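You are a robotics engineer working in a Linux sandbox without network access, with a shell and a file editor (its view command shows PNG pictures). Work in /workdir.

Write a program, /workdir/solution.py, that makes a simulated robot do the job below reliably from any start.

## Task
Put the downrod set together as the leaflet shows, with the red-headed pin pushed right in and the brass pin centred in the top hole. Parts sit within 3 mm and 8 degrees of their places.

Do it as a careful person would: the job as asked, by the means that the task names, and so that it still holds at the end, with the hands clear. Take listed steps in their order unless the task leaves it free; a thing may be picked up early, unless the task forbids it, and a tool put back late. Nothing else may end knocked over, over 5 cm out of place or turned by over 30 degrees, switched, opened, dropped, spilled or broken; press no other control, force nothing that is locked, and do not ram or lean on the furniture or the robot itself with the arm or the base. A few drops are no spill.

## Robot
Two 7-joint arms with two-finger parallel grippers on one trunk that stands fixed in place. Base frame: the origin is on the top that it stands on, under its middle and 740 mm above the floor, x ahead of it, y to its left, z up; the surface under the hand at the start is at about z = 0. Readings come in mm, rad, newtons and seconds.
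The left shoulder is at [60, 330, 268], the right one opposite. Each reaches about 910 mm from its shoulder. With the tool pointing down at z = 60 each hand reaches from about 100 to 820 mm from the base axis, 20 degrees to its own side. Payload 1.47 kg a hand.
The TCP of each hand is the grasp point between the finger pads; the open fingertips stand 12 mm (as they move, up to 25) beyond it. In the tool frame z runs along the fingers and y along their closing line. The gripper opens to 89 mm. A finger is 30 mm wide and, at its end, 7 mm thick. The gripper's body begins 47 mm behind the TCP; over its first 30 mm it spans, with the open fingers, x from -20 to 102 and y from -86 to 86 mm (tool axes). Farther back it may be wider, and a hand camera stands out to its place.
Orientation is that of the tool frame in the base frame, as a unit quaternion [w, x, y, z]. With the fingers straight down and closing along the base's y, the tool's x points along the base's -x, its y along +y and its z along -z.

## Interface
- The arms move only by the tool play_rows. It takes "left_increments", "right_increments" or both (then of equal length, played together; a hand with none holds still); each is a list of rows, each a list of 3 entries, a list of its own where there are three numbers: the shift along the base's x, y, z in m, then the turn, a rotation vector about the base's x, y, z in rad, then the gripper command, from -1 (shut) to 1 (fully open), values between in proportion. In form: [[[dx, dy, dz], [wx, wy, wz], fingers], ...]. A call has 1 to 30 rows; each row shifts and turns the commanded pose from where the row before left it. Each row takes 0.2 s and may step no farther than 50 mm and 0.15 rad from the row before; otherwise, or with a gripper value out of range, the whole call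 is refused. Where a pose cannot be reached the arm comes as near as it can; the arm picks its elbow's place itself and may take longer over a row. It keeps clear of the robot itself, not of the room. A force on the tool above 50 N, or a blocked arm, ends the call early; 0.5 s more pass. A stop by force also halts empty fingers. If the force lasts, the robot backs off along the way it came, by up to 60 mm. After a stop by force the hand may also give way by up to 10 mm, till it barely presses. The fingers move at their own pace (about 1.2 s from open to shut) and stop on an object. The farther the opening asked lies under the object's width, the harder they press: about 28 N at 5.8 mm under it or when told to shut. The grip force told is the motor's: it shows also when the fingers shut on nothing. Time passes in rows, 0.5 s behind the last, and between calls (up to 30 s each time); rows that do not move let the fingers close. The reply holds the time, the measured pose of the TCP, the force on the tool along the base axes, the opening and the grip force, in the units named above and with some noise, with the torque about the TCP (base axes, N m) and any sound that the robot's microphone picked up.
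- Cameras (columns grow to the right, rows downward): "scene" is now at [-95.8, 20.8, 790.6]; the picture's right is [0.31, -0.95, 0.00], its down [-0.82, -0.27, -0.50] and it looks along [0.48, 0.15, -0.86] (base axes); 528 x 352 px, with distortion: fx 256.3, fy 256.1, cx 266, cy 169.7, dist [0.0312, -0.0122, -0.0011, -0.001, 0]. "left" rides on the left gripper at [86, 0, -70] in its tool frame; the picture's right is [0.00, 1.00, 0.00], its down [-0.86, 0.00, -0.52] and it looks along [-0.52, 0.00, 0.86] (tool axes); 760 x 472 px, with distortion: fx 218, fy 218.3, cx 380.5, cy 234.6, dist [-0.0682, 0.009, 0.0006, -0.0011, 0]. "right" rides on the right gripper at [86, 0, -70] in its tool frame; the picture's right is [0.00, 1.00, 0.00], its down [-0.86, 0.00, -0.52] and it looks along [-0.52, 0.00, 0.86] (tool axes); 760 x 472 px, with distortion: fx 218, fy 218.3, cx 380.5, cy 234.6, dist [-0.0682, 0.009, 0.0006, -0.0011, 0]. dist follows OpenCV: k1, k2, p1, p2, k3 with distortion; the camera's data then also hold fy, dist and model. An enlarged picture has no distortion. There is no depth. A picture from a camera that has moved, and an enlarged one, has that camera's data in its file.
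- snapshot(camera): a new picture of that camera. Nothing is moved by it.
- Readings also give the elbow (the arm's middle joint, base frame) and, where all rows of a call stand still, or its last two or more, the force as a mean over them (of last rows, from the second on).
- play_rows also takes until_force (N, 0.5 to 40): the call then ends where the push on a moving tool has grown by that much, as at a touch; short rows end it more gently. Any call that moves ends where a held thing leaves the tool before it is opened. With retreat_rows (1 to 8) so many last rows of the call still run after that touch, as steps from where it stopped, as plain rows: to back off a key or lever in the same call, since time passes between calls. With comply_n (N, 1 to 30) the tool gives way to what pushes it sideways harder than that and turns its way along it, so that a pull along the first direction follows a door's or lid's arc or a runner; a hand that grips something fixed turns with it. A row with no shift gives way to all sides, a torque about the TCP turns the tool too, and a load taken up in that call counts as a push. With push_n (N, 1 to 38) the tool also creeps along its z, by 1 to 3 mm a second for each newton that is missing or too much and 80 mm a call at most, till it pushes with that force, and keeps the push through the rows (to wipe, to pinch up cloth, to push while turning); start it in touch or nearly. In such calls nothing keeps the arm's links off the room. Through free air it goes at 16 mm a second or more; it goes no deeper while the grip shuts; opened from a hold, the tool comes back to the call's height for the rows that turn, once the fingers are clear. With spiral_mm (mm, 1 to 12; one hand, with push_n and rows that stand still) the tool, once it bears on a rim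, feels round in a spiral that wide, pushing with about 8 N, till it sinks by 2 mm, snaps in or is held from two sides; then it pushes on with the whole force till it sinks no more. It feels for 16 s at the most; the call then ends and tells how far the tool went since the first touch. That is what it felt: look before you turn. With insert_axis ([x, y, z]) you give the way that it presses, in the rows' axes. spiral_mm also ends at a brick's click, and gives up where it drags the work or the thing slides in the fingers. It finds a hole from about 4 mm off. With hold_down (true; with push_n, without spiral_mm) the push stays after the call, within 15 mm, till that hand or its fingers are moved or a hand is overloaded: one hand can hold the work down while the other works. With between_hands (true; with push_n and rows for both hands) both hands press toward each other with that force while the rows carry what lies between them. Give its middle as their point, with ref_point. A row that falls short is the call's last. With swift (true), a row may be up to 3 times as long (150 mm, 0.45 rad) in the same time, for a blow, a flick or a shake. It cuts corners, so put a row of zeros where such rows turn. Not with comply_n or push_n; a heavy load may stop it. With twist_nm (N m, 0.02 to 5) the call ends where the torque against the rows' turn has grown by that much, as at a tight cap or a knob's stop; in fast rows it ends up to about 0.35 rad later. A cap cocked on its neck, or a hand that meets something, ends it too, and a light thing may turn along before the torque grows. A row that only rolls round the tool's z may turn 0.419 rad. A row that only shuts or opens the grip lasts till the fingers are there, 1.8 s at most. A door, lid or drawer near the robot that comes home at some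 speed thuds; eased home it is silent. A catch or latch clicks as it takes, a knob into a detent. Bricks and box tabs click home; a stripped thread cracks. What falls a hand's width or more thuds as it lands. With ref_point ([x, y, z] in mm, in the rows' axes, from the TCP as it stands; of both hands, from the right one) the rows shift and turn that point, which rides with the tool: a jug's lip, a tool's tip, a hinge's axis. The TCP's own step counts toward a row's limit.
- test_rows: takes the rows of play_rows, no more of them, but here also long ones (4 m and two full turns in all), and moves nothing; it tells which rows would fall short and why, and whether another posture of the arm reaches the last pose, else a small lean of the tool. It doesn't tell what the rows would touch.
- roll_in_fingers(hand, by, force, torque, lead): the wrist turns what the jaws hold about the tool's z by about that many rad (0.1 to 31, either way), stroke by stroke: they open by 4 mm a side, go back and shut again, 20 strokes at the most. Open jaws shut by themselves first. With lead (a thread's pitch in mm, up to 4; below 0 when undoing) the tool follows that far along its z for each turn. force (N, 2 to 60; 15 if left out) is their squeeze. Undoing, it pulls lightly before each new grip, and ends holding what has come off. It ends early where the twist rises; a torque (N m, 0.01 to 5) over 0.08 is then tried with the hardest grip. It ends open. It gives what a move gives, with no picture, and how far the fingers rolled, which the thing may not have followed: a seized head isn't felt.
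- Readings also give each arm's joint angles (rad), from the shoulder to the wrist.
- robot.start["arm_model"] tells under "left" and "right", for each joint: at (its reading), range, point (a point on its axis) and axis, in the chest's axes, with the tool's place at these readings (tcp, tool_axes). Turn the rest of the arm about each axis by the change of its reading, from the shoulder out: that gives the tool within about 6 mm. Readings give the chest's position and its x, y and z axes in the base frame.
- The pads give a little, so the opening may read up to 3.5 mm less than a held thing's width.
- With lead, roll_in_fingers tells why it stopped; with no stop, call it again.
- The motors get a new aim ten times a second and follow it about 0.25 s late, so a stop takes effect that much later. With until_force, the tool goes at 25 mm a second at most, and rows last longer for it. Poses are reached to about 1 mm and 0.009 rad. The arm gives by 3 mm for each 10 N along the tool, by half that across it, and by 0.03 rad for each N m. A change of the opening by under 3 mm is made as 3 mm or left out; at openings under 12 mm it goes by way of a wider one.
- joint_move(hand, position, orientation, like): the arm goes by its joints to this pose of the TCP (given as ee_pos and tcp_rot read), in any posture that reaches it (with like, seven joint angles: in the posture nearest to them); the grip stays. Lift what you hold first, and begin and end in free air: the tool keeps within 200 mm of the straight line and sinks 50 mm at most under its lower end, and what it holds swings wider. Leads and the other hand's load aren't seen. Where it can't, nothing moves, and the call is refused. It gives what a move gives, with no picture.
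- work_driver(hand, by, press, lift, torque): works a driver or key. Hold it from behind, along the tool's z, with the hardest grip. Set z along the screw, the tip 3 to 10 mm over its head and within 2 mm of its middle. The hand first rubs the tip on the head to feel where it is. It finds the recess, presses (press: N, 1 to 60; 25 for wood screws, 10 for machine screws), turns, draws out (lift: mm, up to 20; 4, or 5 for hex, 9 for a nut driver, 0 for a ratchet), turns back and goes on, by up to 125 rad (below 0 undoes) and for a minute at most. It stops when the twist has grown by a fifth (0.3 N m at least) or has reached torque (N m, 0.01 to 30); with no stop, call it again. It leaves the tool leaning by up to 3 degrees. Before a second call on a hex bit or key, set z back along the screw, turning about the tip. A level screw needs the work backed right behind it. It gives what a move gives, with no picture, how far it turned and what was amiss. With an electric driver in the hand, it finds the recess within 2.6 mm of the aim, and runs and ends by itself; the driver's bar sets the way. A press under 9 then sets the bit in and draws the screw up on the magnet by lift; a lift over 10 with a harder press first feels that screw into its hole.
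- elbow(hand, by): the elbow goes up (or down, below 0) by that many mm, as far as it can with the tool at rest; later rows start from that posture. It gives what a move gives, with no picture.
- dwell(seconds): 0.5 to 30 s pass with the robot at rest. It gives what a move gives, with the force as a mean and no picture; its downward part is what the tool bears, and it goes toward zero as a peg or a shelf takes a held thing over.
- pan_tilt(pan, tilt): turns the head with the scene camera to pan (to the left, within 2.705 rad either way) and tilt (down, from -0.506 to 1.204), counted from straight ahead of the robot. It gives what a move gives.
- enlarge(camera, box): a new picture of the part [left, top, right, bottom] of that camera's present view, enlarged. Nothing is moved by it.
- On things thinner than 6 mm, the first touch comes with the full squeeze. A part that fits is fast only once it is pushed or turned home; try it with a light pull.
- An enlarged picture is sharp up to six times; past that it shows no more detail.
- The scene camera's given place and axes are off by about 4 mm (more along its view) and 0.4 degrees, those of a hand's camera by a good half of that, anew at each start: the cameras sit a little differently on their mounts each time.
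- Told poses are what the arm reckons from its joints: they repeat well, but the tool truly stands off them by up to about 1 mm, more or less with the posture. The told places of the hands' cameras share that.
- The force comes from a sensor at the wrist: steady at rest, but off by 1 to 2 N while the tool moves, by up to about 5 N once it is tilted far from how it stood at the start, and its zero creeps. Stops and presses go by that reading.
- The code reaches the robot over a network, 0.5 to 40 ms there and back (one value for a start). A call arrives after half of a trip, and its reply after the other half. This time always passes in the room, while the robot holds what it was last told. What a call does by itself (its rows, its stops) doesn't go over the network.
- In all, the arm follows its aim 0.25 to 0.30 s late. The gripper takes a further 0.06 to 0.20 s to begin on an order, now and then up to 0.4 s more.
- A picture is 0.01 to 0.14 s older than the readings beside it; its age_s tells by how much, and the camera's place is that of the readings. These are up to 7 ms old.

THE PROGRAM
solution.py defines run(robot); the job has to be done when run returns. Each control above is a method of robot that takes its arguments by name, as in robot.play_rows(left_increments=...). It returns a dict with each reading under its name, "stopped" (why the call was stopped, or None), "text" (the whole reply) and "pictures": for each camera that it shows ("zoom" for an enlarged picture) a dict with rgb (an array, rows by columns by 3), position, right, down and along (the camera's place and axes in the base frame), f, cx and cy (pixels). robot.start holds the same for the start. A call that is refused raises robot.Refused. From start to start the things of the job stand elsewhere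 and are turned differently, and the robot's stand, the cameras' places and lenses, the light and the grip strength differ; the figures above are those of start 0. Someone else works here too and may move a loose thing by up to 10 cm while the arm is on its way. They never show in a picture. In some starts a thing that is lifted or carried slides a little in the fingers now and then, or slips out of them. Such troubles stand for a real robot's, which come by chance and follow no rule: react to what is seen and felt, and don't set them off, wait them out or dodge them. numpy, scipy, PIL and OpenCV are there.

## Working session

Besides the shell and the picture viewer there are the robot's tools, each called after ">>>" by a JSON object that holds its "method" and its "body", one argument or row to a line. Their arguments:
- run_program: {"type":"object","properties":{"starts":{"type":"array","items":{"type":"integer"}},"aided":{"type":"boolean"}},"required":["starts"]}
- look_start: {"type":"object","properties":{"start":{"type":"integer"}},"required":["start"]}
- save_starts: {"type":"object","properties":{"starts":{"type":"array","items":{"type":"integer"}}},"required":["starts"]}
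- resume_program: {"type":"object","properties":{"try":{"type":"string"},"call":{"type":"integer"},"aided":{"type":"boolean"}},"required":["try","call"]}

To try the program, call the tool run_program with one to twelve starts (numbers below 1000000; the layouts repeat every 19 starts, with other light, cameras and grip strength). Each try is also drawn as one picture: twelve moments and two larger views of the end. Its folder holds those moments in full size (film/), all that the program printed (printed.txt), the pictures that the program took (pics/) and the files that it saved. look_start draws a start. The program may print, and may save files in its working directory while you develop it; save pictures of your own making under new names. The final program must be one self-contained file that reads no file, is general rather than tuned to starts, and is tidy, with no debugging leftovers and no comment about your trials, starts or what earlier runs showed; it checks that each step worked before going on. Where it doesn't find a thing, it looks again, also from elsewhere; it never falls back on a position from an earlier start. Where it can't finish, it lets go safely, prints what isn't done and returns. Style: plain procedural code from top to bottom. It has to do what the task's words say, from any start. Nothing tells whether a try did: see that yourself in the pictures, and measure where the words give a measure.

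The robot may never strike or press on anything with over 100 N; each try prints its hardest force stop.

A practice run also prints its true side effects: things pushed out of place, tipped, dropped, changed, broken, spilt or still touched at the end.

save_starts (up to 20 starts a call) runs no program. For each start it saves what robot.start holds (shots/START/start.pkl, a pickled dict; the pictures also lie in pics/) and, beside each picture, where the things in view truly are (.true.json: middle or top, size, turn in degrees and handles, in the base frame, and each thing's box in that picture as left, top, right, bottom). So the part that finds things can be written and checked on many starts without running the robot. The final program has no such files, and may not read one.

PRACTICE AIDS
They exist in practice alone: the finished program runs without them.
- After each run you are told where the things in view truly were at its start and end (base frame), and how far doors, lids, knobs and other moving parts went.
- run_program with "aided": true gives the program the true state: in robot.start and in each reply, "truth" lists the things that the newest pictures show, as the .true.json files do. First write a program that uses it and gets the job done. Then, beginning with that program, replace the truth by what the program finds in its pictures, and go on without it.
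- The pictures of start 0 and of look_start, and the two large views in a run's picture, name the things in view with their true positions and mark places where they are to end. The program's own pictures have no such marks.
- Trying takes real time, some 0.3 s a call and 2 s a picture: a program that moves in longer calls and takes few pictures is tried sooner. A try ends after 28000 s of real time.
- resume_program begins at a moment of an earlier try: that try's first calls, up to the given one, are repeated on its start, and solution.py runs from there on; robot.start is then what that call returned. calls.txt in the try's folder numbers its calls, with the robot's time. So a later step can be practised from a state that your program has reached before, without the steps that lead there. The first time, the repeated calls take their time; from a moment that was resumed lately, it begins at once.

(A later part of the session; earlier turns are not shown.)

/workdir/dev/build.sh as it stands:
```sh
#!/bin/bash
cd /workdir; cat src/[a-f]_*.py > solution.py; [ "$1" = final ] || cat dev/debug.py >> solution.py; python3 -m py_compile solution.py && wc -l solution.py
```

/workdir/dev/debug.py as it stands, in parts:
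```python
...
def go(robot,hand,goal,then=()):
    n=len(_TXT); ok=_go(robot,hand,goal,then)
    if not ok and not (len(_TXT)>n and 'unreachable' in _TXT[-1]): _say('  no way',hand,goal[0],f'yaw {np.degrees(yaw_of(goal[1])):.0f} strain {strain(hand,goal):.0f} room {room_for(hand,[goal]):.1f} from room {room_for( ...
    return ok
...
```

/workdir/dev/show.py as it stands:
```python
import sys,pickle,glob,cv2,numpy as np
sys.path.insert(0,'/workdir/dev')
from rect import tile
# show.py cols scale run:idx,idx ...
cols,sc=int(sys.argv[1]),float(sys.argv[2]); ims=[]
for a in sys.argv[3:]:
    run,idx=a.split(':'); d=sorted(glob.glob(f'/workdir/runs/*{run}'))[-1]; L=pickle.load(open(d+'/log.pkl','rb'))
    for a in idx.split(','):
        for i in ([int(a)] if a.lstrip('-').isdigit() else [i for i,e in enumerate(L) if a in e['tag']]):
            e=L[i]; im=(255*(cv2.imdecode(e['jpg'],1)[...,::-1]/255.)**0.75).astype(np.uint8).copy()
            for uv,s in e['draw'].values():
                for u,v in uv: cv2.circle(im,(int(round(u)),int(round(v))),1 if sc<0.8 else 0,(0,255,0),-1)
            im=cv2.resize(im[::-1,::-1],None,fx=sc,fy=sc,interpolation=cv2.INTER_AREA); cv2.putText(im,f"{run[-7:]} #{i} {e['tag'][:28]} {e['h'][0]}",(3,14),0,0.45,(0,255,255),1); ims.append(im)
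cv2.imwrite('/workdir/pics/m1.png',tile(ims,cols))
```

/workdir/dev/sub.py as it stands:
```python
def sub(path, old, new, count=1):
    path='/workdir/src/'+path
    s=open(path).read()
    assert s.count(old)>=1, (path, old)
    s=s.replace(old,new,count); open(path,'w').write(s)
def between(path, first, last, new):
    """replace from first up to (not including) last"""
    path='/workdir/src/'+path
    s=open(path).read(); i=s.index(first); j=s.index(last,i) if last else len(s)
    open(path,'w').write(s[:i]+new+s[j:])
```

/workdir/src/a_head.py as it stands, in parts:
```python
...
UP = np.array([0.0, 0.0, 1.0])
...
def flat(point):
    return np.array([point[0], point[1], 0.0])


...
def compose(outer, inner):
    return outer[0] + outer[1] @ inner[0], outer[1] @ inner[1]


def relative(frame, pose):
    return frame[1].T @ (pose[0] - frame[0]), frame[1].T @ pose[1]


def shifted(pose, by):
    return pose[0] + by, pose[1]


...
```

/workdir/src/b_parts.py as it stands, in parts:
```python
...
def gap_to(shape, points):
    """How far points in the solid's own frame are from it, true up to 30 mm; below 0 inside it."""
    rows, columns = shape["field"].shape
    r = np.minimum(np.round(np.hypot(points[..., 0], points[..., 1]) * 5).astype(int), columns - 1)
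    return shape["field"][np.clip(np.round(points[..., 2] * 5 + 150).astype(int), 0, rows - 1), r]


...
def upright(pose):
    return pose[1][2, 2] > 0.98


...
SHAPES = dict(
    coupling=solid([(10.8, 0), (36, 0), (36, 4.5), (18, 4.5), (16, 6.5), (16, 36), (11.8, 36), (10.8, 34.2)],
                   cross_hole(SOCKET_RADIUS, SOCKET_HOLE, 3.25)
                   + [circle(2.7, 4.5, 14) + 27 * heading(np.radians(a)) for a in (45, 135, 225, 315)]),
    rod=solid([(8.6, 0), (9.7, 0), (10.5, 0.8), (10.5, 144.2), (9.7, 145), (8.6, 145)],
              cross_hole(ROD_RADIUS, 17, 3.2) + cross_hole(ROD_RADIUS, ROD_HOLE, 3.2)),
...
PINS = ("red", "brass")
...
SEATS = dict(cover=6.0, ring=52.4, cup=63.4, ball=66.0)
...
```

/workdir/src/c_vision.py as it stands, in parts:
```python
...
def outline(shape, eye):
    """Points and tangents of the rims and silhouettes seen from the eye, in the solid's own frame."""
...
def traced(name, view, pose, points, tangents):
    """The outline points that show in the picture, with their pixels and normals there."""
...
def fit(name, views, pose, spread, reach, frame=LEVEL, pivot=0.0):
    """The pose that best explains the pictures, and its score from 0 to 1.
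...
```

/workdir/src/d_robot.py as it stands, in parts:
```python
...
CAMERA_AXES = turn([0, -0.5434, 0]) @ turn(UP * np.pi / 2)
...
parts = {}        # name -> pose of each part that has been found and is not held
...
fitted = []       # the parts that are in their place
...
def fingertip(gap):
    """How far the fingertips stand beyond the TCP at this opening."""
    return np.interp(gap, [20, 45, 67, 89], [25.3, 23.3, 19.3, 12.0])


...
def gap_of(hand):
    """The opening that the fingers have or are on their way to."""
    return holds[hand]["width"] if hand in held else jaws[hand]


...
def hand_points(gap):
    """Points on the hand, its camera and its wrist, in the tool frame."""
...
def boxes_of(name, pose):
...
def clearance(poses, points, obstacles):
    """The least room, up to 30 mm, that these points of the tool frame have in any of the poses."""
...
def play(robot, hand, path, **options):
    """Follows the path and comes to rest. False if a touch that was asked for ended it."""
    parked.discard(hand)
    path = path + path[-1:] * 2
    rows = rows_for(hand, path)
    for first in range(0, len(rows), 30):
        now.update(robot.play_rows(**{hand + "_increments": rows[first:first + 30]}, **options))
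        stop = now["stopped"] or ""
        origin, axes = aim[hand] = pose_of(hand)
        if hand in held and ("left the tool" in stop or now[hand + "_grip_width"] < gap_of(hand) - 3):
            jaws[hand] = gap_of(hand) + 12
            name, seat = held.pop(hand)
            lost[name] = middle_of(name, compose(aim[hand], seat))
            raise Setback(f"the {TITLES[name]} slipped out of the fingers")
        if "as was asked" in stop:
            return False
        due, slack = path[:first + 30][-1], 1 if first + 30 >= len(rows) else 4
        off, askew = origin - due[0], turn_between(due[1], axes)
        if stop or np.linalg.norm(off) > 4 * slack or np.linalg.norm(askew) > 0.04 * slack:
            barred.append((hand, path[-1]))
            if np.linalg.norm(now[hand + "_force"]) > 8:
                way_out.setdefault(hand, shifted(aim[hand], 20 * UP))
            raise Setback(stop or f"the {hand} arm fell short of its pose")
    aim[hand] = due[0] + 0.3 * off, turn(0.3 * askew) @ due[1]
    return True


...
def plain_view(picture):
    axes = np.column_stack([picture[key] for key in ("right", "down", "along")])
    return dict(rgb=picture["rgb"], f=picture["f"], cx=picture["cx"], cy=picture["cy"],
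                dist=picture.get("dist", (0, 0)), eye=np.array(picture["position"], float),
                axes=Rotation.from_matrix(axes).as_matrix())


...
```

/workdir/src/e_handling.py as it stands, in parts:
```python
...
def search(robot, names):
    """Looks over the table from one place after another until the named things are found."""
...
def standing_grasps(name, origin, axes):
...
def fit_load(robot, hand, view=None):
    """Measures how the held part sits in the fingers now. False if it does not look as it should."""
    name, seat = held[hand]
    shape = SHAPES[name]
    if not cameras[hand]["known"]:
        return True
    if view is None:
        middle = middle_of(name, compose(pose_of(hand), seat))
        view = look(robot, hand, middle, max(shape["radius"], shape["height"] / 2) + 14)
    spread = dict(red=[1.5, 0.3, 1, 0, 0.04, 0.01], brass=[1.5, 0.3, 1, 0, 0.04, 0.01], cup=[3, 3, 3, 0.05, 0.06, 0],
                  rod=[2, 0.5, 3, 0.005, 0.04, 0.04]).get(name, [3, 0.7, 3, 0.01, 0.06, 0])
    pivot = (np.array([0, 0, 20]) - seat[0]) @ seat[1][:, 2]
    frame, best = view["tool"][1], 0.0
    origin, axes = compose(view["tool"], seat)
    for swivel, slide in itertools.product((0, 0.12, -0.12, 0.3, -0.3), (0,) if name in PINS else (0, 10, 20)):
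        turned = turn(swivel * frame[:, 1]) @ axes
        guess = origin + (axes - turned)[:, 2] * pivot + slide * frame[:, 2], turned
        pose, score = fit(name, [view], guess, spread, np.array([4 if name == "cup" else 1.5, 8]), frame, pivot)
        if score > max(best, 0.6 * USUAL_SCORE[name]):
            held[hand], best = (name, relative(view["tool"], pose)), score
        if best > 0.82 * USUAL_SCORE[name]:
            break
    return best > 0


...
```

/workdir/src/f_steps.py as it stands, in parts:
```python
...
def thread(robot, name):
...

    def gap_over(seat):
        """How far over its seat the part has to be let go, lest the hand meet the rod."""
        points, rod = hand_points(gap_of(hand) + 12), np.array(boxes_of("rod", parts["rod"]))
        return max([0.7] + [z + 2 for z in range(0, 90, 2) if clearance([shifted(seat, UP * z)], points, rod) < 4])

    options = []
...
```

View /workdir/runs/034_start118/film.png

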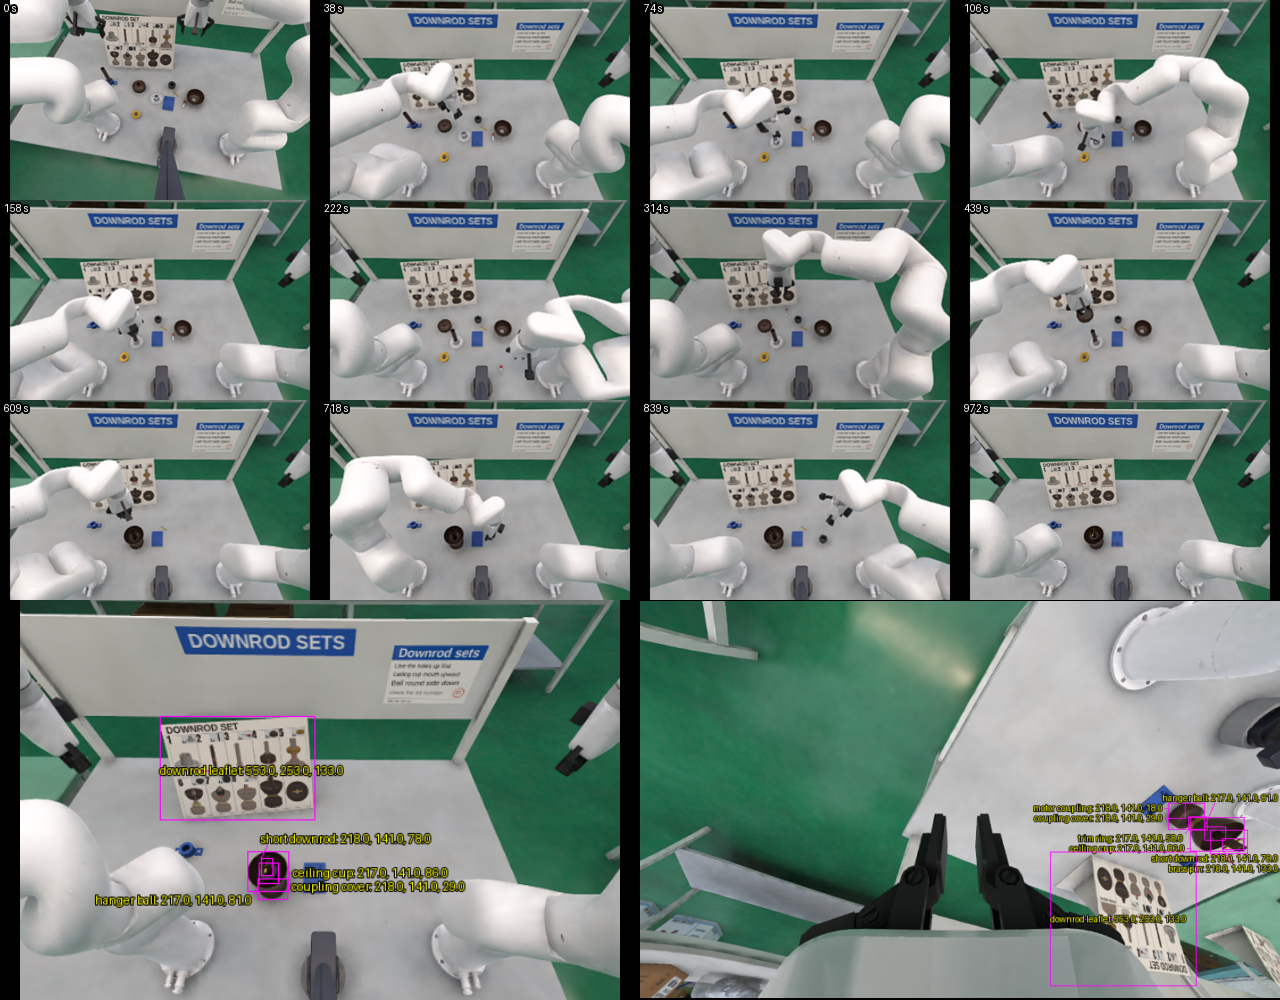

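```bash
cd /workdir && cat runs/034_start118/printed.txt; sed -n '400,545p' runs/034_start118/calls.txt | grep -v test_rows | sed 's/play_rows/p/; s/enlarge/E/; s/ s / /' | tr '\n' ';'
```

```text
red-headed pin: the red-headed pin slipped out of the fingers
red-headed pin: the red-headed pin slipped out of the fingers
red-headed pin: the red-headed pin slipped out of the fingers
ceiling cup: the ceiling cup slipped out of the fingers
hanger ball: the hanger ball does not sit in the fingers as it should
hanger ball: the hanger ball does not sit in the fingers as it should
hanger ball: the hanger ball slipped out of the fingers
hanger ball: the left arm fell short of its pose
The downrod set is together.
400 604.0 p;402 609.1 p;403 609.1 E;404 609.3 E;406 612.5 p;407 612.5 E;409 614.7 p;410 614.7 E;411 614.9 E;413 618.0 p;414 618.0 E;415 618.5 E;417 624.3 p;418 625.1 elbow;419 625.2 E;420 627.9 p;421 630.8 p;422 632.4 p;423 634.3 p;425 636.5 p;426 637.4 elbow;427 637.4 E;428 638.0 E;430 640.3 p;431 641.1 elbow;432 641.2 E;433 642.8 p;434 645.5 p;435 647.5 p;436 649.1 p;438 651.5 p;439 652.3 elbow;440 652.3 E;442 660.7 p;443 661.6 elbow;444 661.6 E;445 664.6 E;447 669.3 p;448 670.2 elbow;449 670.2 E;450 675.0 p;451 678.6 p;452 680.8 p;453 682.3 p;454 682.3 E;468 743.9 p;469 745.0 p;471 745.1 E;473 748.9 p;474 750.2 elbow;475 750.2 E;476 751.6 p;477 754.5 p;478 756.3 p;479 758.0 p;482 761.5 p;483 762.4 elbow;484 768.9 joint_move;486 775.5 p;487 778.0 p;489 783.2 p;490 783.3 E;492 795.3 p;493 796.4 elbow;494 796.5 E;495 802.2 E;497 806.8 p;498 807.8 elbow;499 807.8 E;500 812.9 p;501 816.4 p;502 818.4 p;503 819.9 p;504 820.0 E;506 824.1 p;507 825.0 elbow;508 825.0 E;509 826.3 p;510 829.5 p;511 831.2 p;512 833.2 p;514 837.9 p;515 838.9 elbow;516 838.9 E;517 839.5 E;519 841.8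 p;520 842.7 elbow;521 842.7 E;522 844.4 p;523 847.3 p;524 849.3 p;525 851.0 p;527 854.0 p;528 854.8 elbow;529 854.9 E;530 855.0 E;531 857.0 p;532 859.0 p;533 861.7 p;534 865.7 p;535 867.5 p;536 869.6 p;538 873.2 p;539 874.1 elbow;540 874.1 E;541 874.3 E;543 882.1 p;544 883.5 p;545 884.3 elbow;
```

```bash
cd /workdir && cp solution.py dev/final_e32.py && rm -rf src_bak_034 && cp -r src src_bak_034 && dev/build.sh
```

```text
2172 solution.py
```

>>> {"method": "run_program", "body": {
  "starts": [118]
}}

```text
start 118: the program ran to its end; ended at 558 s after 379 calls; force stops 0; side effects: none; picture: runs/035_start118/film.png
truly, at the start (base frame, mm): motor coupling middle [257.0, 101.0, 18.0], turned -157.0 degrees; short downrod middle [320.0, 405.0, 73.0], turned -60.0 degrees; red-headed pin middle [247.0, -65.0, 5.0], turned -6.0 degrees; coupling cover middle [315.0, 220.0, 23.0], turned 87.0 degrees; trim ring middle [139.0, 194.0, 6.0], turned -4.0 degrees; ceiling cup middle [288.0, -121.0, 23.0], turned 177.0 degrees; hanger ball middle [354.0, 22.0, 15.0], turned -84.0 degrees; brass pin middle [306.0, -12.0, 3.0], turned 54.0 degrees; downrod leaflet middle [553.0, 253.0, 133.0], turned -83.0 degrees
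truly, at the end (base frame, mm): motor coupling middle [219.0, 140.0, 18.0], turned -180.0 degrees; short downrod middle [219.0, 140.0, 78.0], turned 1.0 degrees; red-headed pin middle [224.0, 140.0, 22.0], turned 0.0 degrees; coupling cover middle [219.0, 140.0, 29.0], turned -35.0 degrees; trim ring middle [219.0, 140.0, 58.0], turned -127.0 degrees; ceiling cup middle [219.0, 140.0, 86.0], turned 72.0 degrees; hanger ball middle [219.0, 140.0, 81.0], turned 137.0 degrees; brass pin middle [219.0, 140.0, 133.0], turned 0.0 degrees; downrod leaflet middle [553.0, 253.0, 133.0], turned -83.0 degrees
The downrod set is together.
```

```bash
cd /workdir && dev/build.sh final && md5sum solution.py && python3 - <<'EOF'
from PIL import Image, ImageDraw
import glob, json
run='runs/034_start118'
calls=[l.split() for l in open(run+'/calls.txt')]
E=[(int(c[0]),c[1]) for c in calls if c[3]=='enlarge']
pics=sorted(glob.glob(run+'/pics/*_zoom.png'))
print(len(E),len(pics))
m=dict(zip([e[0] for e in E],pics))
want=[404,411,415,419,427,432,440,449,454,471,475,490]
w,h=380,236
im=Image.new('RGB',(4*w,3*h))
for k,c in enumerate(want):
    p=Image.open(m[c]).convert('RGB').resize((w,h)); ImageDraw.Draw(p).text((4,4),str(c),fill='yellow'); im.paste(p,((k%4)*w,(k//4)*h))
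    j=json.load(open(m[c][:-3]+'json')); print(c,m[c][-12:],j['position'],j['along'])
im.save('pics/m_118.png')
EOF
```

```text
2086 solution.py
e32adfab8caef654442194d98a68030f  solution.py
135 135
404 450_zoom.png [209.9, 136.8, 285.1] [0.4468, 0.2609, -0.8557]
411 457_zoom.png [210.0, 136.9, 285.7] [0.4492, 0.2569, -0.8557]
415 461_zoom.png [209.4, 136.8, 350.4] [0.449, 0.2569, -0.8558]
419 465_zoom.png [212.0, -202.9, 163.6] [-0.1391, 0.4975, -0.8563]
427 473_zoom.png [269.8, -187.6, 256.6] [-0.1374, 0.5006, -0.8548]
432 478_zoom.png [210.7, -203.6, 156.3] [-0.1339, 0.5025, -0.8542]
440 487_zoom.png [210.8, -202.6, 350.1] [-0.1343, 0.5023, -0.8543]
449 496_zoom.png [287.0, 20.7, 155.4] [-0.2614, -0.4457, -0.8562]
454 502_zoom.png [287.1, 20.6, 139.5] [-0.2609, -0.4459, -0.8563]
471 520_zoom.png [321.3, -99.9, 202.3] [-0.4144, -0.1479, -0.898]
475 524_zoom.png [247.2, -105.1, 193.0] [-0.4725, -0.2393, -0.8482]
490 540_zoom.png [304.8, -118.9, 330.8] [-0.5159, 0.0065, -0.8567]
```

View /workdir/pics/m_118.png

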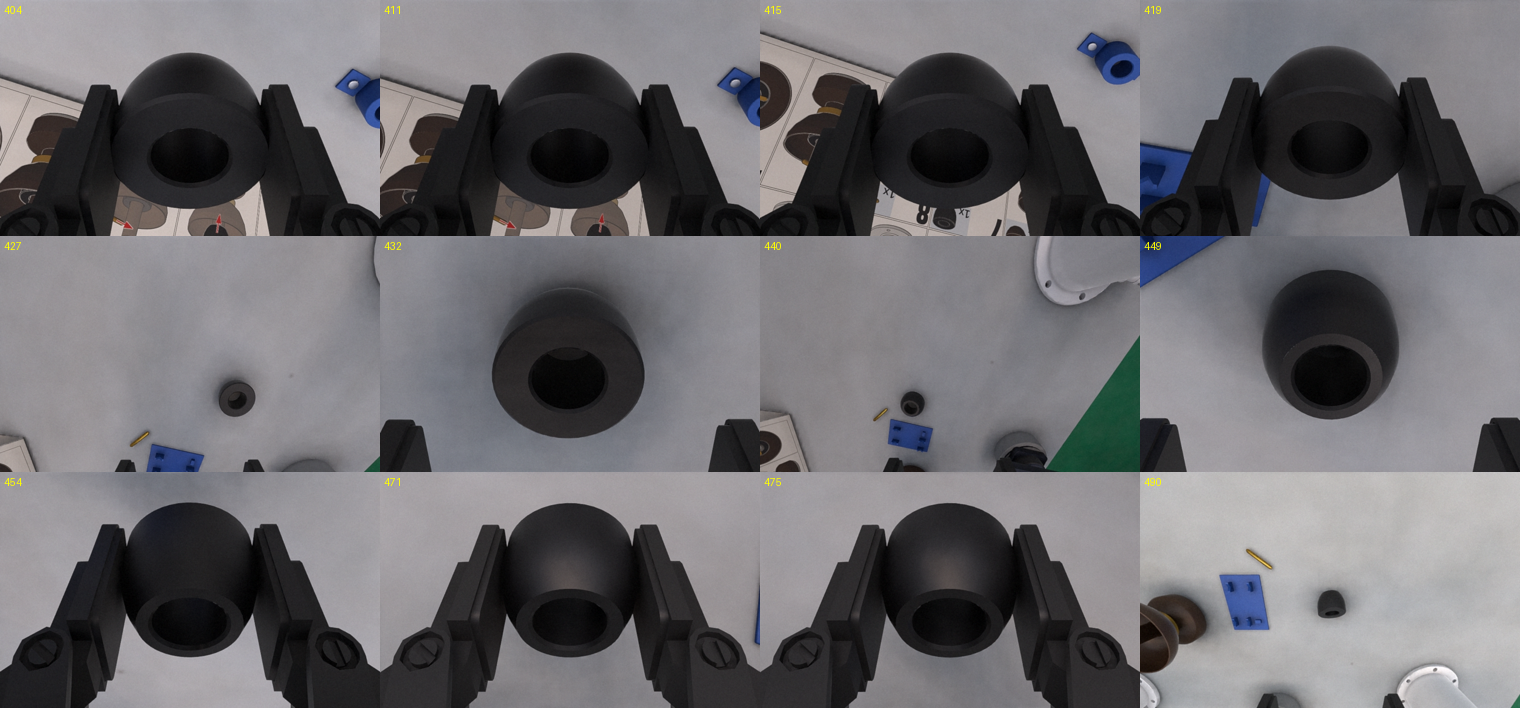

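```bash
cd /workdir && python3 - <<'EOF'
import glob,re,collections,numpy as np
d=collections.defaultdict(list)
for f in sorted(glob.glob('runs/0{29,31,32,35}_*/log.txt'.replace('{29,31,32,35}','[23][1259]'))):
    if not re.search('runs/0(29|31|32|35)',f): continue
    best={}
    for l in open(f):
        m=re.search(r'fit (\w+) (\S+) # \[(.*?)\] (\d\.\d\d)',l)
        if m:
            k=(m[1],m[2].split('<')[0],m[3]); best[k]=max(best.get(k,0),float(m[4]))
    for (n,c,i),s in best.items(): d[n,c].append((s,f[5:-8]))
U=dict(coupling=0.58, rod=0.75, red=0.58, cover=0.7, ring=0.8, cup=0.76, ball=0.82, brass=0.74,rest=1)
for k in sorted(d):
    v=sorted(d[k]); s=np.array([x[0] for x in v])/U[k[0]]
    print(k,len(v),'rel min',np.round(s[:4],2),'med',round(float(np.median(s)),2))
EOF
cat > dev/t_ball.py <<'EOF'
import sys,json; sys.path.insert(0,'.')
import numpy as np, solution as S
from PIL import Image, ImageDraw
def view_of(path,gap):
    j=json.load(open(path[:-3]+'json')); j['rgb']=np.array(Image.open(path).convert('RGB'))
    v=S.plain_view(j); ax=v['axes']@S.CAMERA_AXES.T
    v.update(tool=(v['eye']-ax@S.CAMERA_AT,ax),gap=gap,screens={}); return v
if __name__=='__main__':
  out=[]
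  for p in ['034_start118/pics/450','034_start118/pics/457','034_start118/pics/465','033_start100/pics/339']:
    v=view_of(f'runs/{p}_zoom.png',44.5)
    seat=(np.array([0,0,S.fingertip(45.6)+18]),np.diag([1.,-1,-1]))
    fr=v['tool'][1]
    for spread in ([3,0.7,3,0.01,0.06,0],[3,3,3,0.01,0.06,0]):
        pose,s=S.fit('ball',[v],S.compose(v['tool'],seat),spread,np.array([1.5 if spread[1]<1 else 4,8]),fr,20)
        print(p,round(s,2),np.round(S.relative(v['tool'],pose)[0],1),np.round(S.relative(v['tool'],pose)[1][:,2],2))
    px=S.traced('ball',v,pose,*S.outline(S.SHAPES['ball'],(v['eye']-pose[0])@pose[1]))[1]
    im=Image.fromarray((255*(v['rgb']/255)**0.5).astype(np.uint8)); d=ImageDraw.Draw(im)
    for x,y in px: d.ellipse([x-1,y-1,x+1,y+1],fill='lime')
    out.append(im)
  m=Image.new('RGB',(1520,944))
  for k,im in enumerate(out): m.paste(im,((k%2)*760,(k//2)*472))
  m.resize((1216,755)).save('pics/m_ball.png')
EOF
python3 dev/t_ball.py
```

```text
('ball', 'check_seat') 37 rel min [0.66 0.68 0.68 0.7 ] med 0.77
('ball', 'measure') 84 rel min [0.7  0.7  0.71 0.71] med 0.78
('ball', 'measure_load') 37 rel min [0.74 0.74 0.74 0.76] med 0.8
('ball', 'put_down') 4 rel min [0.84 0.84 0.94 0.95] med 0.89
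('brass', 'measure') 114 rel min [0.74 0.78 0.81 0.92] med 1.01
('brass', 'measure_load') 72 rel min [0.95 0.95 0.96 0.96] med 1.05
('brass', 'pin_offset') 39 rel min [1.01 1.04 1.07 1.07] med 1.11
('brass', 'put_down') 11 rel min [0.89 0.97 0.99 1.03] med 1.03
('coupling', 'measure') 91 rel min [0.1  0.1  0.1  0.17] med 1.05
('coupling', 'refit_coupling') 544 rel min [1.02 1.02 1.03 1.03] med 1.2
('cover', 'check_seat') 37 rel min [0.73 0.74 0.76 0.77] med 0.81
('cover', 'measure') 80 rel min [0.8  0.8  0.81 0.81] med 0.9
('cover', 'measure_load') 37 rel min [0.79 0.86 0.87 0.87] med 0.94
('cup', 'check_seat') 37 rel min [1.03 1.04 1.05 1.05] med 1.08
('cup', 'measure') 88 rel min [0.2  0.92 0.95 0.95] med 0.99
('cup', 'measure_load') 37 rel min [0.8  0.8  0.83 0.83] med 0.89
('red', 'measure') 113 rel min [0.6  0.78 0.79 0.79] med 0.98
('red', 'measure_load') 74 rel min [0.86 0.9  0.91 0.91] med 1.09
('red', 'pin_offset') 37 rel min [1.05 1.09 1.09 1.12] med 1.29
('red', 'put_down') 22 rel min [0.9  0.97 1.12 1.14] med 1.2
('rest', 'measure') 22 rel min [0.47 0.48 0.48 0.51] med 0.55
('ring', 'check_seat') 37 rel min [0.85 0.86 0.86 0.86] med 0.91
('ring', 'measure') 88 rel min [0.82 0.84 0.85 0.85] med 0.92
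('ring', 'measure_load') 37 rel min [0.85 0.86 0.9  0.9 ] med 0.94
('ring', 'put_down') 4 rel min [0.95 0.96 0.99 0.99] med 0.98
('rod', 'measure') 86 rel min [0.91 0.92 0.92 0.92] med 1.0
('rod', 'measure_load') 74 rel min [0.88 0.93 0.96 0.96] med 1.04
('rod', 'put_down') 2 rel min [0.89 0.89] med 0.89
('rod', 'refit_rod') 770 rel min [0.49 0.51 0.51 0.52] med 0.92
034_start118/pics/450 0.29 [-2.6  0.6 38.1] [ 0.02 -0.   -1.  ]
034_start118/pics/450 0.29 [-2.5  0.6 38. ] [ 0.02 -0.   -1.  ]
034_start118/pics/457 0.28 [-2.9  0.7 38.3] [ 0.02 -0.   -1.  ]
034_start118/pics/457 0.28 [-3.1  0.7 38.4] [ 0.02 -0.   -1.  ]
034_start118/pics/465 0.27 [-2.6  0.6 38. ] [ 0.02  0.   -1.  ]
034_start118/pics/465 0.27 [-2.8  0.6 38.1] [ 0.02  0.   -1.  ]
033_start100/pics/339 0.62 [ 0.6  1.  40.6] [-0.02  0.01 -1.  ]
033_start100/pics/339 0.62 [ 0.6  1.  40.6] [-0.02  0.01 -1.  ]
```

View /workdir/pics/m_ball.png

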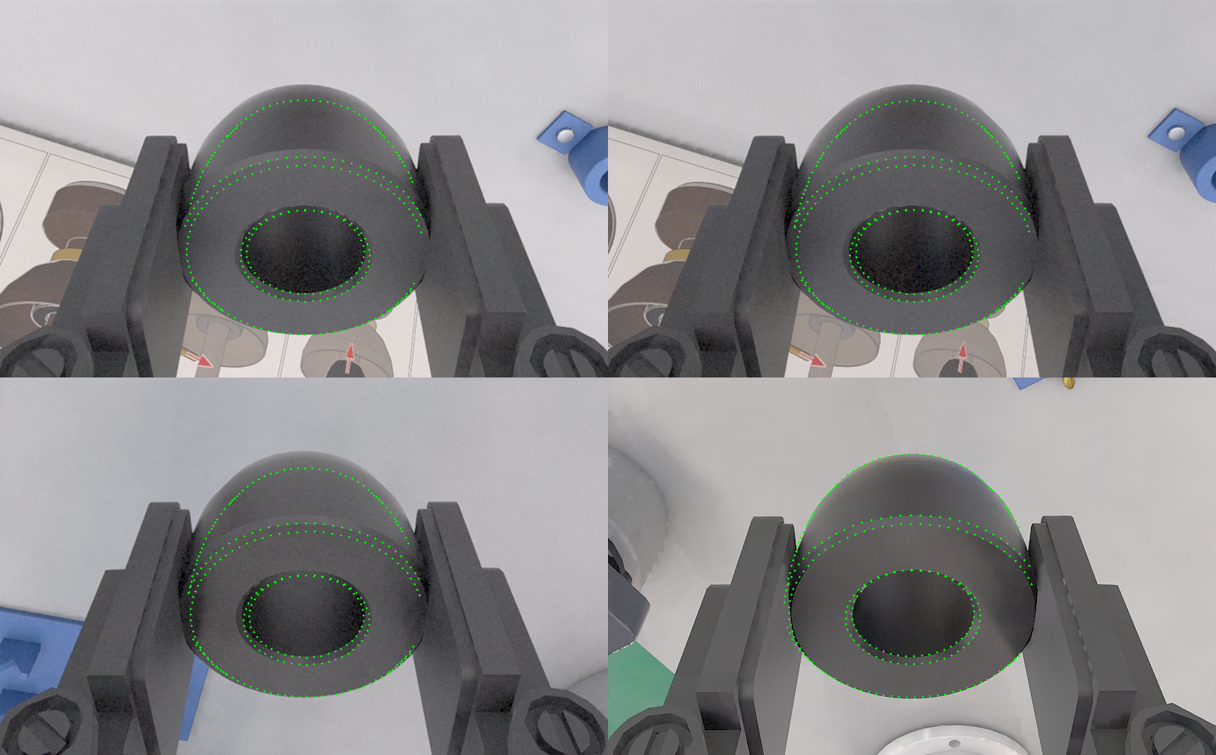

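```bash
cd /workdir && cat > dev/t_ball2.py <<'EOF'
import sys; sys.path.insert(0,'dev')
from t_ball import *
for p in ['034_start118/pics/450','033_start100/pics/372']:
    v=view_of(f'runs/{p}_zoom.png',44.5); fr=v['tool'][1]
    for dx,dz in [(0,0),(0,-5),(0,-10),(0,5),(0,10),(5,0),(10,0),(-5,0)]:
        seat=(np.array([dx,0,S.fingertip(45.6)+18+dz]),np.diag([1.,-1,-1]))
        pose,s=S.fit('ball',[v],S.compose(v['tool'],seat),[3,0.7,3,0.01,0.06,0],np.array([1.5,8]),fr,20)
        print(p,dx,dz,round(s,2),np.round(S.relative(v['tool'],pose)[0],1),np.round(S.relative(v['tool'],pose)[1][:,2],2))
EOF
python3 dev/t_ball2.py
python3 - <<'EOF'
import glob,re,numpy as np
# in-hand changes seen in the logged runs
for f in sorted(glob.glob('runs/0*/log.txt')):
    if not re.search('runs/0(2[5-9]|3)',f): continue
    for l in open(f):
        m=re.search(r'fit (\w+) (measure_load|put_down)\S* # \[(.*?)\] (\d\.\d\d) at .*? d \[(.*?)\] rot \[(.*?)\]',l)
        if m and float(m[4])>0.5:
            d=np.array(m[5].split(),float); r=np.array(m[6].split(),float)
            if np.abs(d).max()>3 or np.abs(r).max()>4: print(f[5:-8],m[1],m[3],m[4],d,r)
EOF
```

```text
034_start118/pics/450 0 0 0.29 [-2.6  0.6 38.1] [ 0.02 -0.   -1.  ]
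034_start118/pics/450 0 -5 0.41 [ 1.7  0.  35.1] [-0.03 -0.   -1.  ]
034_start118/pics/450 0 -10 0.63 [ 5.5  0.  32.5] [-0.02 -0.   -1.  ]
034_start118/pics/450 0 5 0.25 [-8.1  1.4 42. ] [ 0.07 -0.   -1.  ]
034_start118/pics/450 0 10 0.2 [-5.8 -1.2 48.9] [ 0.05 -0.   -1.  ]
034_start118/pics/450 5 0 0.41 [-0.8 -0.2 36.6] [ 0.04 -0.   -1.  ]
034_start118/pics/450 10 0 0.57 [ 3.3  0.  33.9] [ 0.  0. -1.]
034_start118/pics/450 -5 0 0.23 [-5.8  0.8 40.4] [ 0.03 -0.   -1.  ]
033_start100/pics/372 0 0 0.45 [ 1.1  1.1 45.9] [-0.02  0.02 -1.  ]
033_start100/pics/372 0 -5 0.27 [ 6.5 -0.8 41. ] [-0.04 -0.01 -1.  ]
033_start100/pics/372 0 -10 0.2 [11.   2.9 37.5] [-0.05  0.01 -1.  ]
033_start100/pics/372 0 5 0.65 [-0.2  1.  47. ] [-0.02  0.01 -1.  ]
033_start100/pics/372 0 10 0.64 [-1.6  1.  48. ] [-0.    0.01 -1.  ]
033_start100/pics/372 5 0 0.31 [ 4.6  2.5 42.2] [-0.02  0.   -1.  ]
033_start100/pics/372 10 0 0.25 [ 3.3  2.  40.1] [ 0.05 -0.01 -1.  ]
033_start100/pics/372 -5 0 0.65 [-0.2  1.  47. ] [-0.02  0.01 -1.  ]
025_start24 cup 60 0.52 [ 2.84 -4.76  2.12] [1.94 0.43 0.  ]
026_start29 rod 17 0.59 [ 6.93  0.5  16.77] [-0.22  5.92  0.94]
026_start29 rod 17 0.79 [2.87 0.29 7.72] [-0.03  1.84  4.3 ]
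026_start29 rod 18 0.81 [-3.42 -0.26  0.2 ] [ 0.13 -1.59 -0.17]
026_start29 cup 60 0.60 [ 0.46 -2.04  3.35] [ 1.  -0.4  0. ]
026_start29 cup 60 0.64 [-1.71 -0.83 -3.35] [-0.12 -0.59  0.  ]
026_start31 rod 26 0.72 [-0.63 -0.23  4.34] [0.05 0.5  3.11]
026_start34 cover 56 0.53 [-4.69 -0.08 -5.63] [-0.08 -4.64  0.  ]
026_start34 cover 56 0.58 [ 4.35 -0.09  2.9 ] [ 0.05  4.48 -0.  ]
027_start27 ball 56 0.51 [ 3.43  0.25 -0.72] [-1.2  5.5 -0. ]
027_start27 ball 93 0.53 [ 3.7  -0.07 -1.23] [0.24 5.3  0.  ]
028_start26 ball 87 0.70 [ 0.5  -0.23  3.04] [-0.17  4.22 -0.  ]
028_start36 ball 32 0.72 [0.43 0.72 2.03] [-1.8   5.42  0.  ]
029_start39 rod 27 0.77 [ 0.51 -0.14  4.46] [ 0.08  0.42 -2.32]
029_start40 rod 22 0.75 [-0.16 -0.18  4.13] [0.21 0.3  3.56]
029_start42 brass 74 0.80 [-0.58 -0.09  3.28] [ 0.   -2.25 -0.06]
029_start43 cover 47 0.52 [-1.61  0.47 -4.95] [-0.72 -1.34 -0.  ]
029_start43 cover 47 0.51 [-4.83 -0.13 -4.42] [-0.28 -4.75  0.  ]
029_start43 cover 47 0.55 [ 4.32 -0.16  4.05] [ 0.04  4.55 -0.  ]
029_start43 ball 68 0.66 [1.9  0.13 3.21] [-0.09  1.15 -0.  ]
029_start45 ball 67 0.52 [ 3.78  0.11 -1.04] [0.1  5.17 0.  ]
029_start46 ball 64 0.51 [ 3.36  0.11 -1.04] [-0.34  5.01  0.  ]
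030_start34 ball 33 0.64 [0.03 0.05 4.62] [-0.22  6.12 -0.  ]
031_start54 cup 63 0.56 [ 1.7  -2.64  3.44] [2.02 0.05 0.  ]
031_start63 ball 71 0.51 [ 2.6   0.18 -0.29] [-0.33  4.89 -0.  ]
032_start73 ball 68 0.51 [ 3.22  0.13 -0.98] [0.21 5.34 0.  ]
032_start85 red 33 0.53 [0.31 1.06 3.86] [ 0.   -4.61  1.18]
032_start87 brass 78 0.86 [-1.04 -0.29  4.51] [-0.   -5.81 -0.23]
```

```bash
cd /workdir && cat > dev/t_gap.py <<'EOF'
import sys; sys.path.insert(0,'.')
import numpy as np, solution as S
order=['cover','ring','cup','ball']
P={n:(S.UP*S.SEATS[n],S.LEVEL) for n in order}; P['coupling']=(np.zeros(3),S.LEVEL)
for k,name in enumerate(order):
    below=['coupling']+order[:k]
    gs=list(S.standing_grasps(name,*P[name]))
    for g in gs[:10 if name=='cup' else 5:2 if name=='cup' else 1]:
        row=[]
        for deeper in (0,3,6,9):
            for extra in (-1,11):
                pts=g['pose'][0]+S.UP*(0.7-deeper)+S.hand_points(g['width']+extra)@g['pose'][1].T
                row.append(min(S.gap_to(S.SHAPES[b],pts-P[b][0]).min() for b in below))
        print(name,'lean',round(float(np.arccos(-g['pose'][1][2,2])),2),np.round(row,1))
EOF
python3 dev/t_gap.py | grep -v "^cup\|^ring"; python3 dev/t_gap.py | grep  "^cup\|^ring" | awk 'NR%5==1'
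```

```text
cover lean 0.0 [6.6 9.8 3.6 7.7 0.6 6.5 0.2 6.2]
cover lean 0.2 [ 7.1 10.6  4.1  8.4  1.8  6.8  0.2  6.2]
cover lean 0.35 [ 7.3 10.6  4.3  8.6  1.7  7.1  0.2  6.3]
cover lean 0.5 [ 7.4 10.7  4.4  8.8  1.7  7.6  0.6  6.5]
cover lean 0.3 [ 7.3 10.6  4.3  8.6  1.7  7.   0.2  6.3]
ball lean 0.0 [ 5.2  2.1  2.2  1.  -0.4 -0.7 -0.8 -0.6]
ball lean 0.2 [ 4.9  1.9  1.9  1.2  0.2 -0.4 -0.2 -0.7]
ball lean 0.35 [ 3.6  3.   0.6  2.2 -0.8  0.9 -0.6 -0.7]
ball lean 0.5 [ 2.1  2.5  0.6  1.6  1.   0.3  0.4 -0.6]
ball lean 0.3 [ 4.2  2.8  1.2  2.4 -0.8  1.2 -1.  -0.6]
ring lean 0.0 [ 7.4 13.9  6.8 13.3  6.8 12.6  6.   9.7]
cup lean 0.0 [29.8 29.8 29.8 29.8 29.8 29.8 29.8 29.3]
```

```bash
cd /workdir && PYTHONPATH=dev python3 - <<'EOF'
from sub import *
sub('f_steps.py', '''    def gap_over(seat):
        """How far over its seat the part has to be let go, lest the hand meet the rod."""
        points, rod = hand_points(gap_of(hand) + 12), np.array(boxes_of("rod", parts["rod"]))
        return max([0.7] + [z + 2 for z in range(0, 90, 2) if clearance([shifted(seat, UP * z)], points, rod) < 4])
''', '''    def tight(tool):
        """Whether the opened hand would meet the rod or the part that was fitted last."""
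        points, (origin, axes) = hand_points(gap_of(hand) + 12), relative(parts[fitted[-1]], tool)
        return (clearance([tool], points, np.array(boxes_of("rod", parts["rod"]))) < 4
                or gap_to(SHAPES[fitted[-1]], origin + points @ axes.T).min() < 1)

    def gap_over(seat):
        """How far over its seat the part has to be let go."""
        return max([0.7] + [z + 2 for z in range(0, 90, 2) if tight(shifted(seat, UP * z))])
''', 1)
sub('e_handling.py', '(0,) if name in PINS else (0, 10, 20)):', '(0,) if name in PINS else (0, 10, -10, 20)):', 1)
EOF
awk 'length > 120 {print FILENAME": "FNR}' src/*.py
cp dev/debug.py dev/debug_plain.py
cat >> dev/debug.py <<'EOF'
_take2=take
def take(robot,hand,name,grasp):
    if name in ('ball','cup','rod') and upright(parts[name]):
        d=-UP*9+(flat(grasp['pose'][1][:,0])*-5 if name=='ball' else 0)
        grasp=dict(grasp,pose=shifted(grasp['pose'],d),part=shifted(grasp['part'],d))
    _take2(robot,hand,name,grasp)
EOF
dev/build.sh
```

```text
2183 solution.py
```

>>> {"method": "run_program", "body": {
  "starts": [118,100,116]
}}

```text
start 118: the program ran to its end; ended at 683 s after 463 calls; force stops 0; side effects: none; picture: runs/036_start118/film.png
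truly, at the start (base frame, mm): motor coupling middle [257.0, 101.0, 18.0], turned -157.0 degrees; short downrod middle [320.0, 405.0, 73.0], turned -60.0 degrees; red-headed pin middle [247.0, -65.0, 5.0], turned -6.0 degrees; coupling cover middle [315.0, 220.0, 23.0], turned 87.0 degrees; trim ring middle [139.0, 194.0, 6.0], turned -4.0 degrees; ceiling cup middle [288.0, -121.0, 23.0], turned 177.0 degrees; hanger ball middle [354.0, 22.0, 15.0], turned -84.0 degrees; brass pin middle [306.0, -12.0, 3.0], turned 54.0 degrees; downrod leaflet middle [553.0, 253.0, 133.0], turned -83.0 degrees
truly, at the end (base frame, mm): motor coupling middle [219.0, 140.0, 18.0], turned -180.0 degrees; short downrod middle [219.0, 140.0, 78.0], turned -3.0 degrees; red-headed pin middle [224.0, 140.0, 22.0], turned -1.0 degrees; coupling cover middle [219.0, 140.0, 29.0], turned -32.0 degrees; trim ring middle [219.0, 140.0, 58.0], turned -44.0 degrees; ceiling cup middle [219.0, 140.0, 86.0], turned 71.0 degrees; hanger ball middle [193.0, -124.0, 15.0], turned -148.0 degrees; brass pin middle [306.0, -12.0, 3.0], turned 54.0 degrees; downrod leaflet middle [553.0, 253.0, 133.0], turned -83.0 degrees
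coupling: the coupling slipped out of the fingers
hanger ball: the hanger ball does not sit in the fingers as it should
hanger ball: the hanger ball does not sit in the fingers as it should
hanger ball: the hanger ball does not sit in the fingers as it should
hanger ball: the hanger ball does not sit in the fingers as it should
hanger ball: the hanger ball does not sit in the fingers as it should
hanger ball: the hanger ball does not sit in the fingers as it should
hanger ball: the hanger ball does not sit in the fingers as it should
hanger ball: the hanger ball does not sit in the fingers as it should
hanger ball: the hanger ball does not sit in the fingers as it should
Not done: hanger ball, brass pin

start 100: the program ran to its end; ended at 646 s after 423 calls; force stops 0; side effects: none; picture: runs/036_start100/film.png
truly, at the start (base frame, mm): motor coupling middle [230.0, 341.0, 18.0], turned 80.0 degrees; short downrod middle [370.0, 355.0, 73.0], turned -60.0 degrees; red-headed pin middle [233.0, -134.0, 5.0], turned -26.0 degrees; coupling cover middle [136.0, 130.0, 23.0], turned 108.0 degrees; trim ring middle [173.0, 16.0, 6.0], turned 174.0 degrees; ceiling cup middle [343.0, -154.0, 23.0], turned -1.0 degrees; hanger ball middle [351.0, 176.0, 15.0], turned 52.0 degrees; brass pin middle [271.0, -46.0, 6.0], turned -100.0 degrees; downrod leaflet middle [597.0, 38.0, 133.0], turned -84.0 degrees
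truly, at the end (base frame, mm): motor coupling middle [261.0, 88.0, 18.0], turned -62.0 degrees; short downrod middle [261.0, 88.0, 78.0], turned -62.0 degrees; red-headed pin middle [259.0, 93.0, 22.0], turned 118.0 degrees; coupling cover middle [261.0, 88.0, 29.0], turned 103.0 degrees; trim ring middle [261.0, 88.0, 58.0], turned 164.0 degrees; ceiling cup middle [260.0, 88.0, 86.0], turned 43.0 degrees; hanger ball middle [254.0, -176.0, 15.0], turned 54.0 degrees; brass pin middle [271.0, -46.0, 6.0], turned -100.0 degrees
hanger ball: the hanger ball does not sit in the fingers as it should
hanger ball: the hanger ball does not sit in the fingers as it should
hanger ball: the hanger ball slipped out of the fingers
hanger ball: the hanger ball does not sit in the fingers as it should
hanger ball: the hanger ball does not sit in the fingers as it should
hanger ball: the hanger ball does not sit in the fingers as it should
hanger ball: the hanger ball does not sit in the fingers as it should
hanger ball: the hanger ball does not sit in the fingers as it should
hanger ball: the hanger ball does not sit in the fingers as it should
Not done: hanger ball, brass pin

start 116: the program ran to its end; ended at 586 s after 424 calls; force stops 0; side effects: none; picture: runs/036_start116/film.png
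truly, at the start (base frame, mm): motor coupling middle [119.0, 84.0, 18.0], turned 83.0 degrees; short downrod middle [370.0, 455.0, 73.0], turned -60.0 degrees; red-headed pin middle [322.0, 177.0, 5.0], turned 22.0 degrees; coupling cover middle [418.0, 196.0, 23.0], turned -84.0 degrees; trim ring middle [359.0, 362.0, 6.0], turned -142.0 degrees; ceiling cup middle [356.0, -32.0, 23.0], turned 43.0 degrees; hanger ball middle [246.0, 332.0, 15.0], turned -148.0 degrees; brass pin middle [263.0, 257.0, 3.0], turned 166.0 degrees; downrod leaflet middle [616.0, 171.0, 133.0], turned -88.0 degrees
truly, at the end (base frame, mm): motor coupling middle [220.0, -153.0, 18.0], turned 106.0 degrees; short downrod middle [220.0, -153.0, 78.0], turned -73.0 degrees; red-headed pin middle [219.0, -148.0, 22.0], turned 106.0 degrees; coupling cover middle [220.0, -153.0, 29.0], turned -162.0 degrees; trim ring middle [220.0, -153.0, 58.0], turned 107.0 degrees; ceiling cup middle [220.0, -152.0, 86.0], turned -35.0 degrees; hanger ball middle [384.0, -64.0, 15.0], turned 79.0 degrees; brass pin middle [263.0, 257.0, 3.0], turned 166.0 degrees
hanger ball: the hanger ball does not sit in the fingers as it should
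hanger ball: the hanger ball does not sit in the fingers as it should
hanger ball: the hanger ball does not sit in the fingers as it should
hanger ball: the hanger ball does not sit in the fingers as it should
hanger ball: the hanger ball does not sit in the fingers as it should
hanger ball: the hanger ball does not sit in the fingers as it should
hanger ball: the hanger ball does not sit in the fingers as it should
hanger ball: the hanger ball does not sit in the fingers as it should
hanger ball: the hanger ball does not sit in the fingers as it should
Not done: hanger ball, brass pin
```

```bash
cd /workdir && awk '/STEP ball/{n++} n==1' runs/036_start116/log.txt | cut -c1-150 | sed -n '6,24p'; grep -h "fit \(rod\|cup\) measure_load" runs/036_start116/log.txt | cut -c1-140 | head -8; i=$(grep -m1 "fit ball measure_load" runs/036_start116/log.txt | sed 's/.*# \[\([0-9]*\)\].*/\1/'); python3 dev/show.py 1 1 036_start116:$i
```

```text
 384.5   fit ball measure<close_in # [63] 0.63 at [244.61 331.81   0.  ] d [-0.31  0.13  0.  ] rot [0. 0. 0.] yaw 0.0
 384.5   take ball {'cost': 5.0, 'room': 29.4, 'direct': 1.0}
 386.1 l move<take 1 [241.4 331.5  89.2] yaw 0 lean 11 F [0.8, -0.2, -0.1] w 64.7 q [-0.2 -0.7  0.2  3.   0.1  1.  -0.1]  
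 389.2 l feel<take 11 [236.3 332.   35.1] yaw 0 lean 11 F [0.8, -0.1, 0.1] w 64.7 q [-0.2 -0.5  0.2  3.1  0.2  0.7 -0.1]  
 391.1 l grip<take 2 [236.9 332.1  35.2] yaw 0 lean 11 F [0.7, -0.3, 0.2] w 45.1 q [-0.2 -0.5  0.2  3.1  0.2  0.7 -0.1]  
 392.6 l move<back_off 3 [236.6 331.8  80.1] yaw 0 lean 11 F [1.0, -0.4, -0.5] w 45.1 q [-0.2 -0.7  0.2  3.   0.2  1.  -0.1]  
 398.4 l thread<do_step 23 [220.6 -72.7 218.8] yaw -90 lean 12 F [0.7, -0.1, -0.4] w 45.1 q [ 0.4  0.1  0.8  2.  -0.1  1.3 -0.3]  
 399.2   fit rod refit_rod<thread # [64] 0.52 at [ 219.89 -152.68    5.27] d [-0.15  0.7   0.27] rot [ 0.18 -0.07 -0.  ] yaw 106.6
 399.2   fit ball measure_load<thread # [65] 0.27 at [219.4  -71.29 179.14] d [-4.98  1.   -4.01] rot [-0.05 -1.87  0.  ] yaw -90.2
 399.2   fit ball measure_load<thread # [65] 0.18 at [220.06 -79.43 160.27] d [6.81 0.3  2.82] rot [-0.07  2.66 -0.  ] yaw -90.2
 399.2   fit ball measure_load<thread # [65] 0.39 at [220.08 -79.81 183.47] d [2.48 0.29 0.02] rot [-0.25  0.17  0.  ] yaw -90.2
 399.2   fit ball measure_load<thread # [65] 0.19 at [220.5  -72.56 154.02] d [ 1.35 -0.1   0.34] rot [-0.08  0.71 -0.  ] yaw -90.2
 399.2   fit ball measure_load<thread # [65] 0.31 at [220.19 -76.5  177.18] d [-2.33  0.19 -2.39] rot [ 0.   -0.41 -0.  ] yaw -90.2
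 399.2   fit ball measure_load<thread # [65] 0.18 at [217.36 -67.68 170.09] d [-9.52  3.05 -3.66] rot [-0.69 -3.35  0.  ] yaw -90.0
 399.2   fit ball measure_load<thread # [65] 0.28 at [220.32 -83.06 182.85] d [2.95 0.03 0.73] rot [-0.35  0.4   0.  ] yaw -90.1
 399.2   fit ball measure_load<thread # [65] 0.18 at [220.72 -75.93 152.17] d [ 2.18 -0.35  2.22] rot [-0.06  0.14 -0.  ] yaw -90.2
 399.2   fit ball measure_load<thread # [65] 0.24 at [219.97 -67.49 179.36] d [-5.82  0.44 -3.86] rot [ 0.03 -1.63  0.  ] yaw -90.2
 399.2   fit ball measure_load<thread # [65] 0.20 at [220.28 -66.94 168.57] d [-4.17  0.14 -3.19] rot [-0.07 -1.82  0.  ] yaw -90.2
 399.2   fit ball measure_load<thread # [65] 0.32 at [219.25 -78.4  182.5 ] d [4.23 1.12 0.85] rot [ 0.17  3.08 -0.  ] yaw -90.2
 153.6   fit rod measure_load<fit_rod # [19] 0.50 at [ 218.96 -148.41   68.65] d [-2.8  -0.26 -0.53] rot [ 0.14 -0.83  0.4 ] yaw 105.1
 153.6   fit rod measure_load<fit_rod # [19] 0.47 at [ 224.18 -154.2    46.96] d [ 5.01  0.34 11.15] rot [-0.2   3.98  0.41] yaw 105.1
 153.6   fit rod measure_load<fit_rod # [19] 0.73 at [ 220.53 -149.93   76.61] d [-0.63 -0.31  1.51] rot [ 0.22 -0.01  0.4 ] yaw 105.1
 155.9   fit rod measure_load<fit_rod # [20] 0.78 at [ 220.95 -151.65   46.67] d [0.55 0.14 0.86] rot [-0.02  0.03  0.22] yaw 105.3
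 354.1   fit cup measure_load<thread # [58] 0.57 at [ 303.07 -103.59  177.45] d [-1.83  0.81 -4.02] rot [-0.7  -0.72 -0.  ] yaw -74.8
 354.1   fit cup measure_load<thread # [58] 0.36 at [ 310.1  -102.15  168.08] d [-8.66 -1.47 -4.66] rot [ 0.35 -4.38 -0.  ] yaw -74.8
 354.1   fit cup measure_load<thread # [58] 0.62 at [ 299.86 -103.81  181.41] d [1.06 2.23 2.04] rot [-1.73 -0.4  -0.  ] yaw -74.8
 354.1   fit cup measure_load<thread # [58] 0.31 at [ 317.79 -105.97  157.25] d [-13.42  -8.63  -3.84] rot [ 3.61 -5.6   0.  ] yaw -74.9
```

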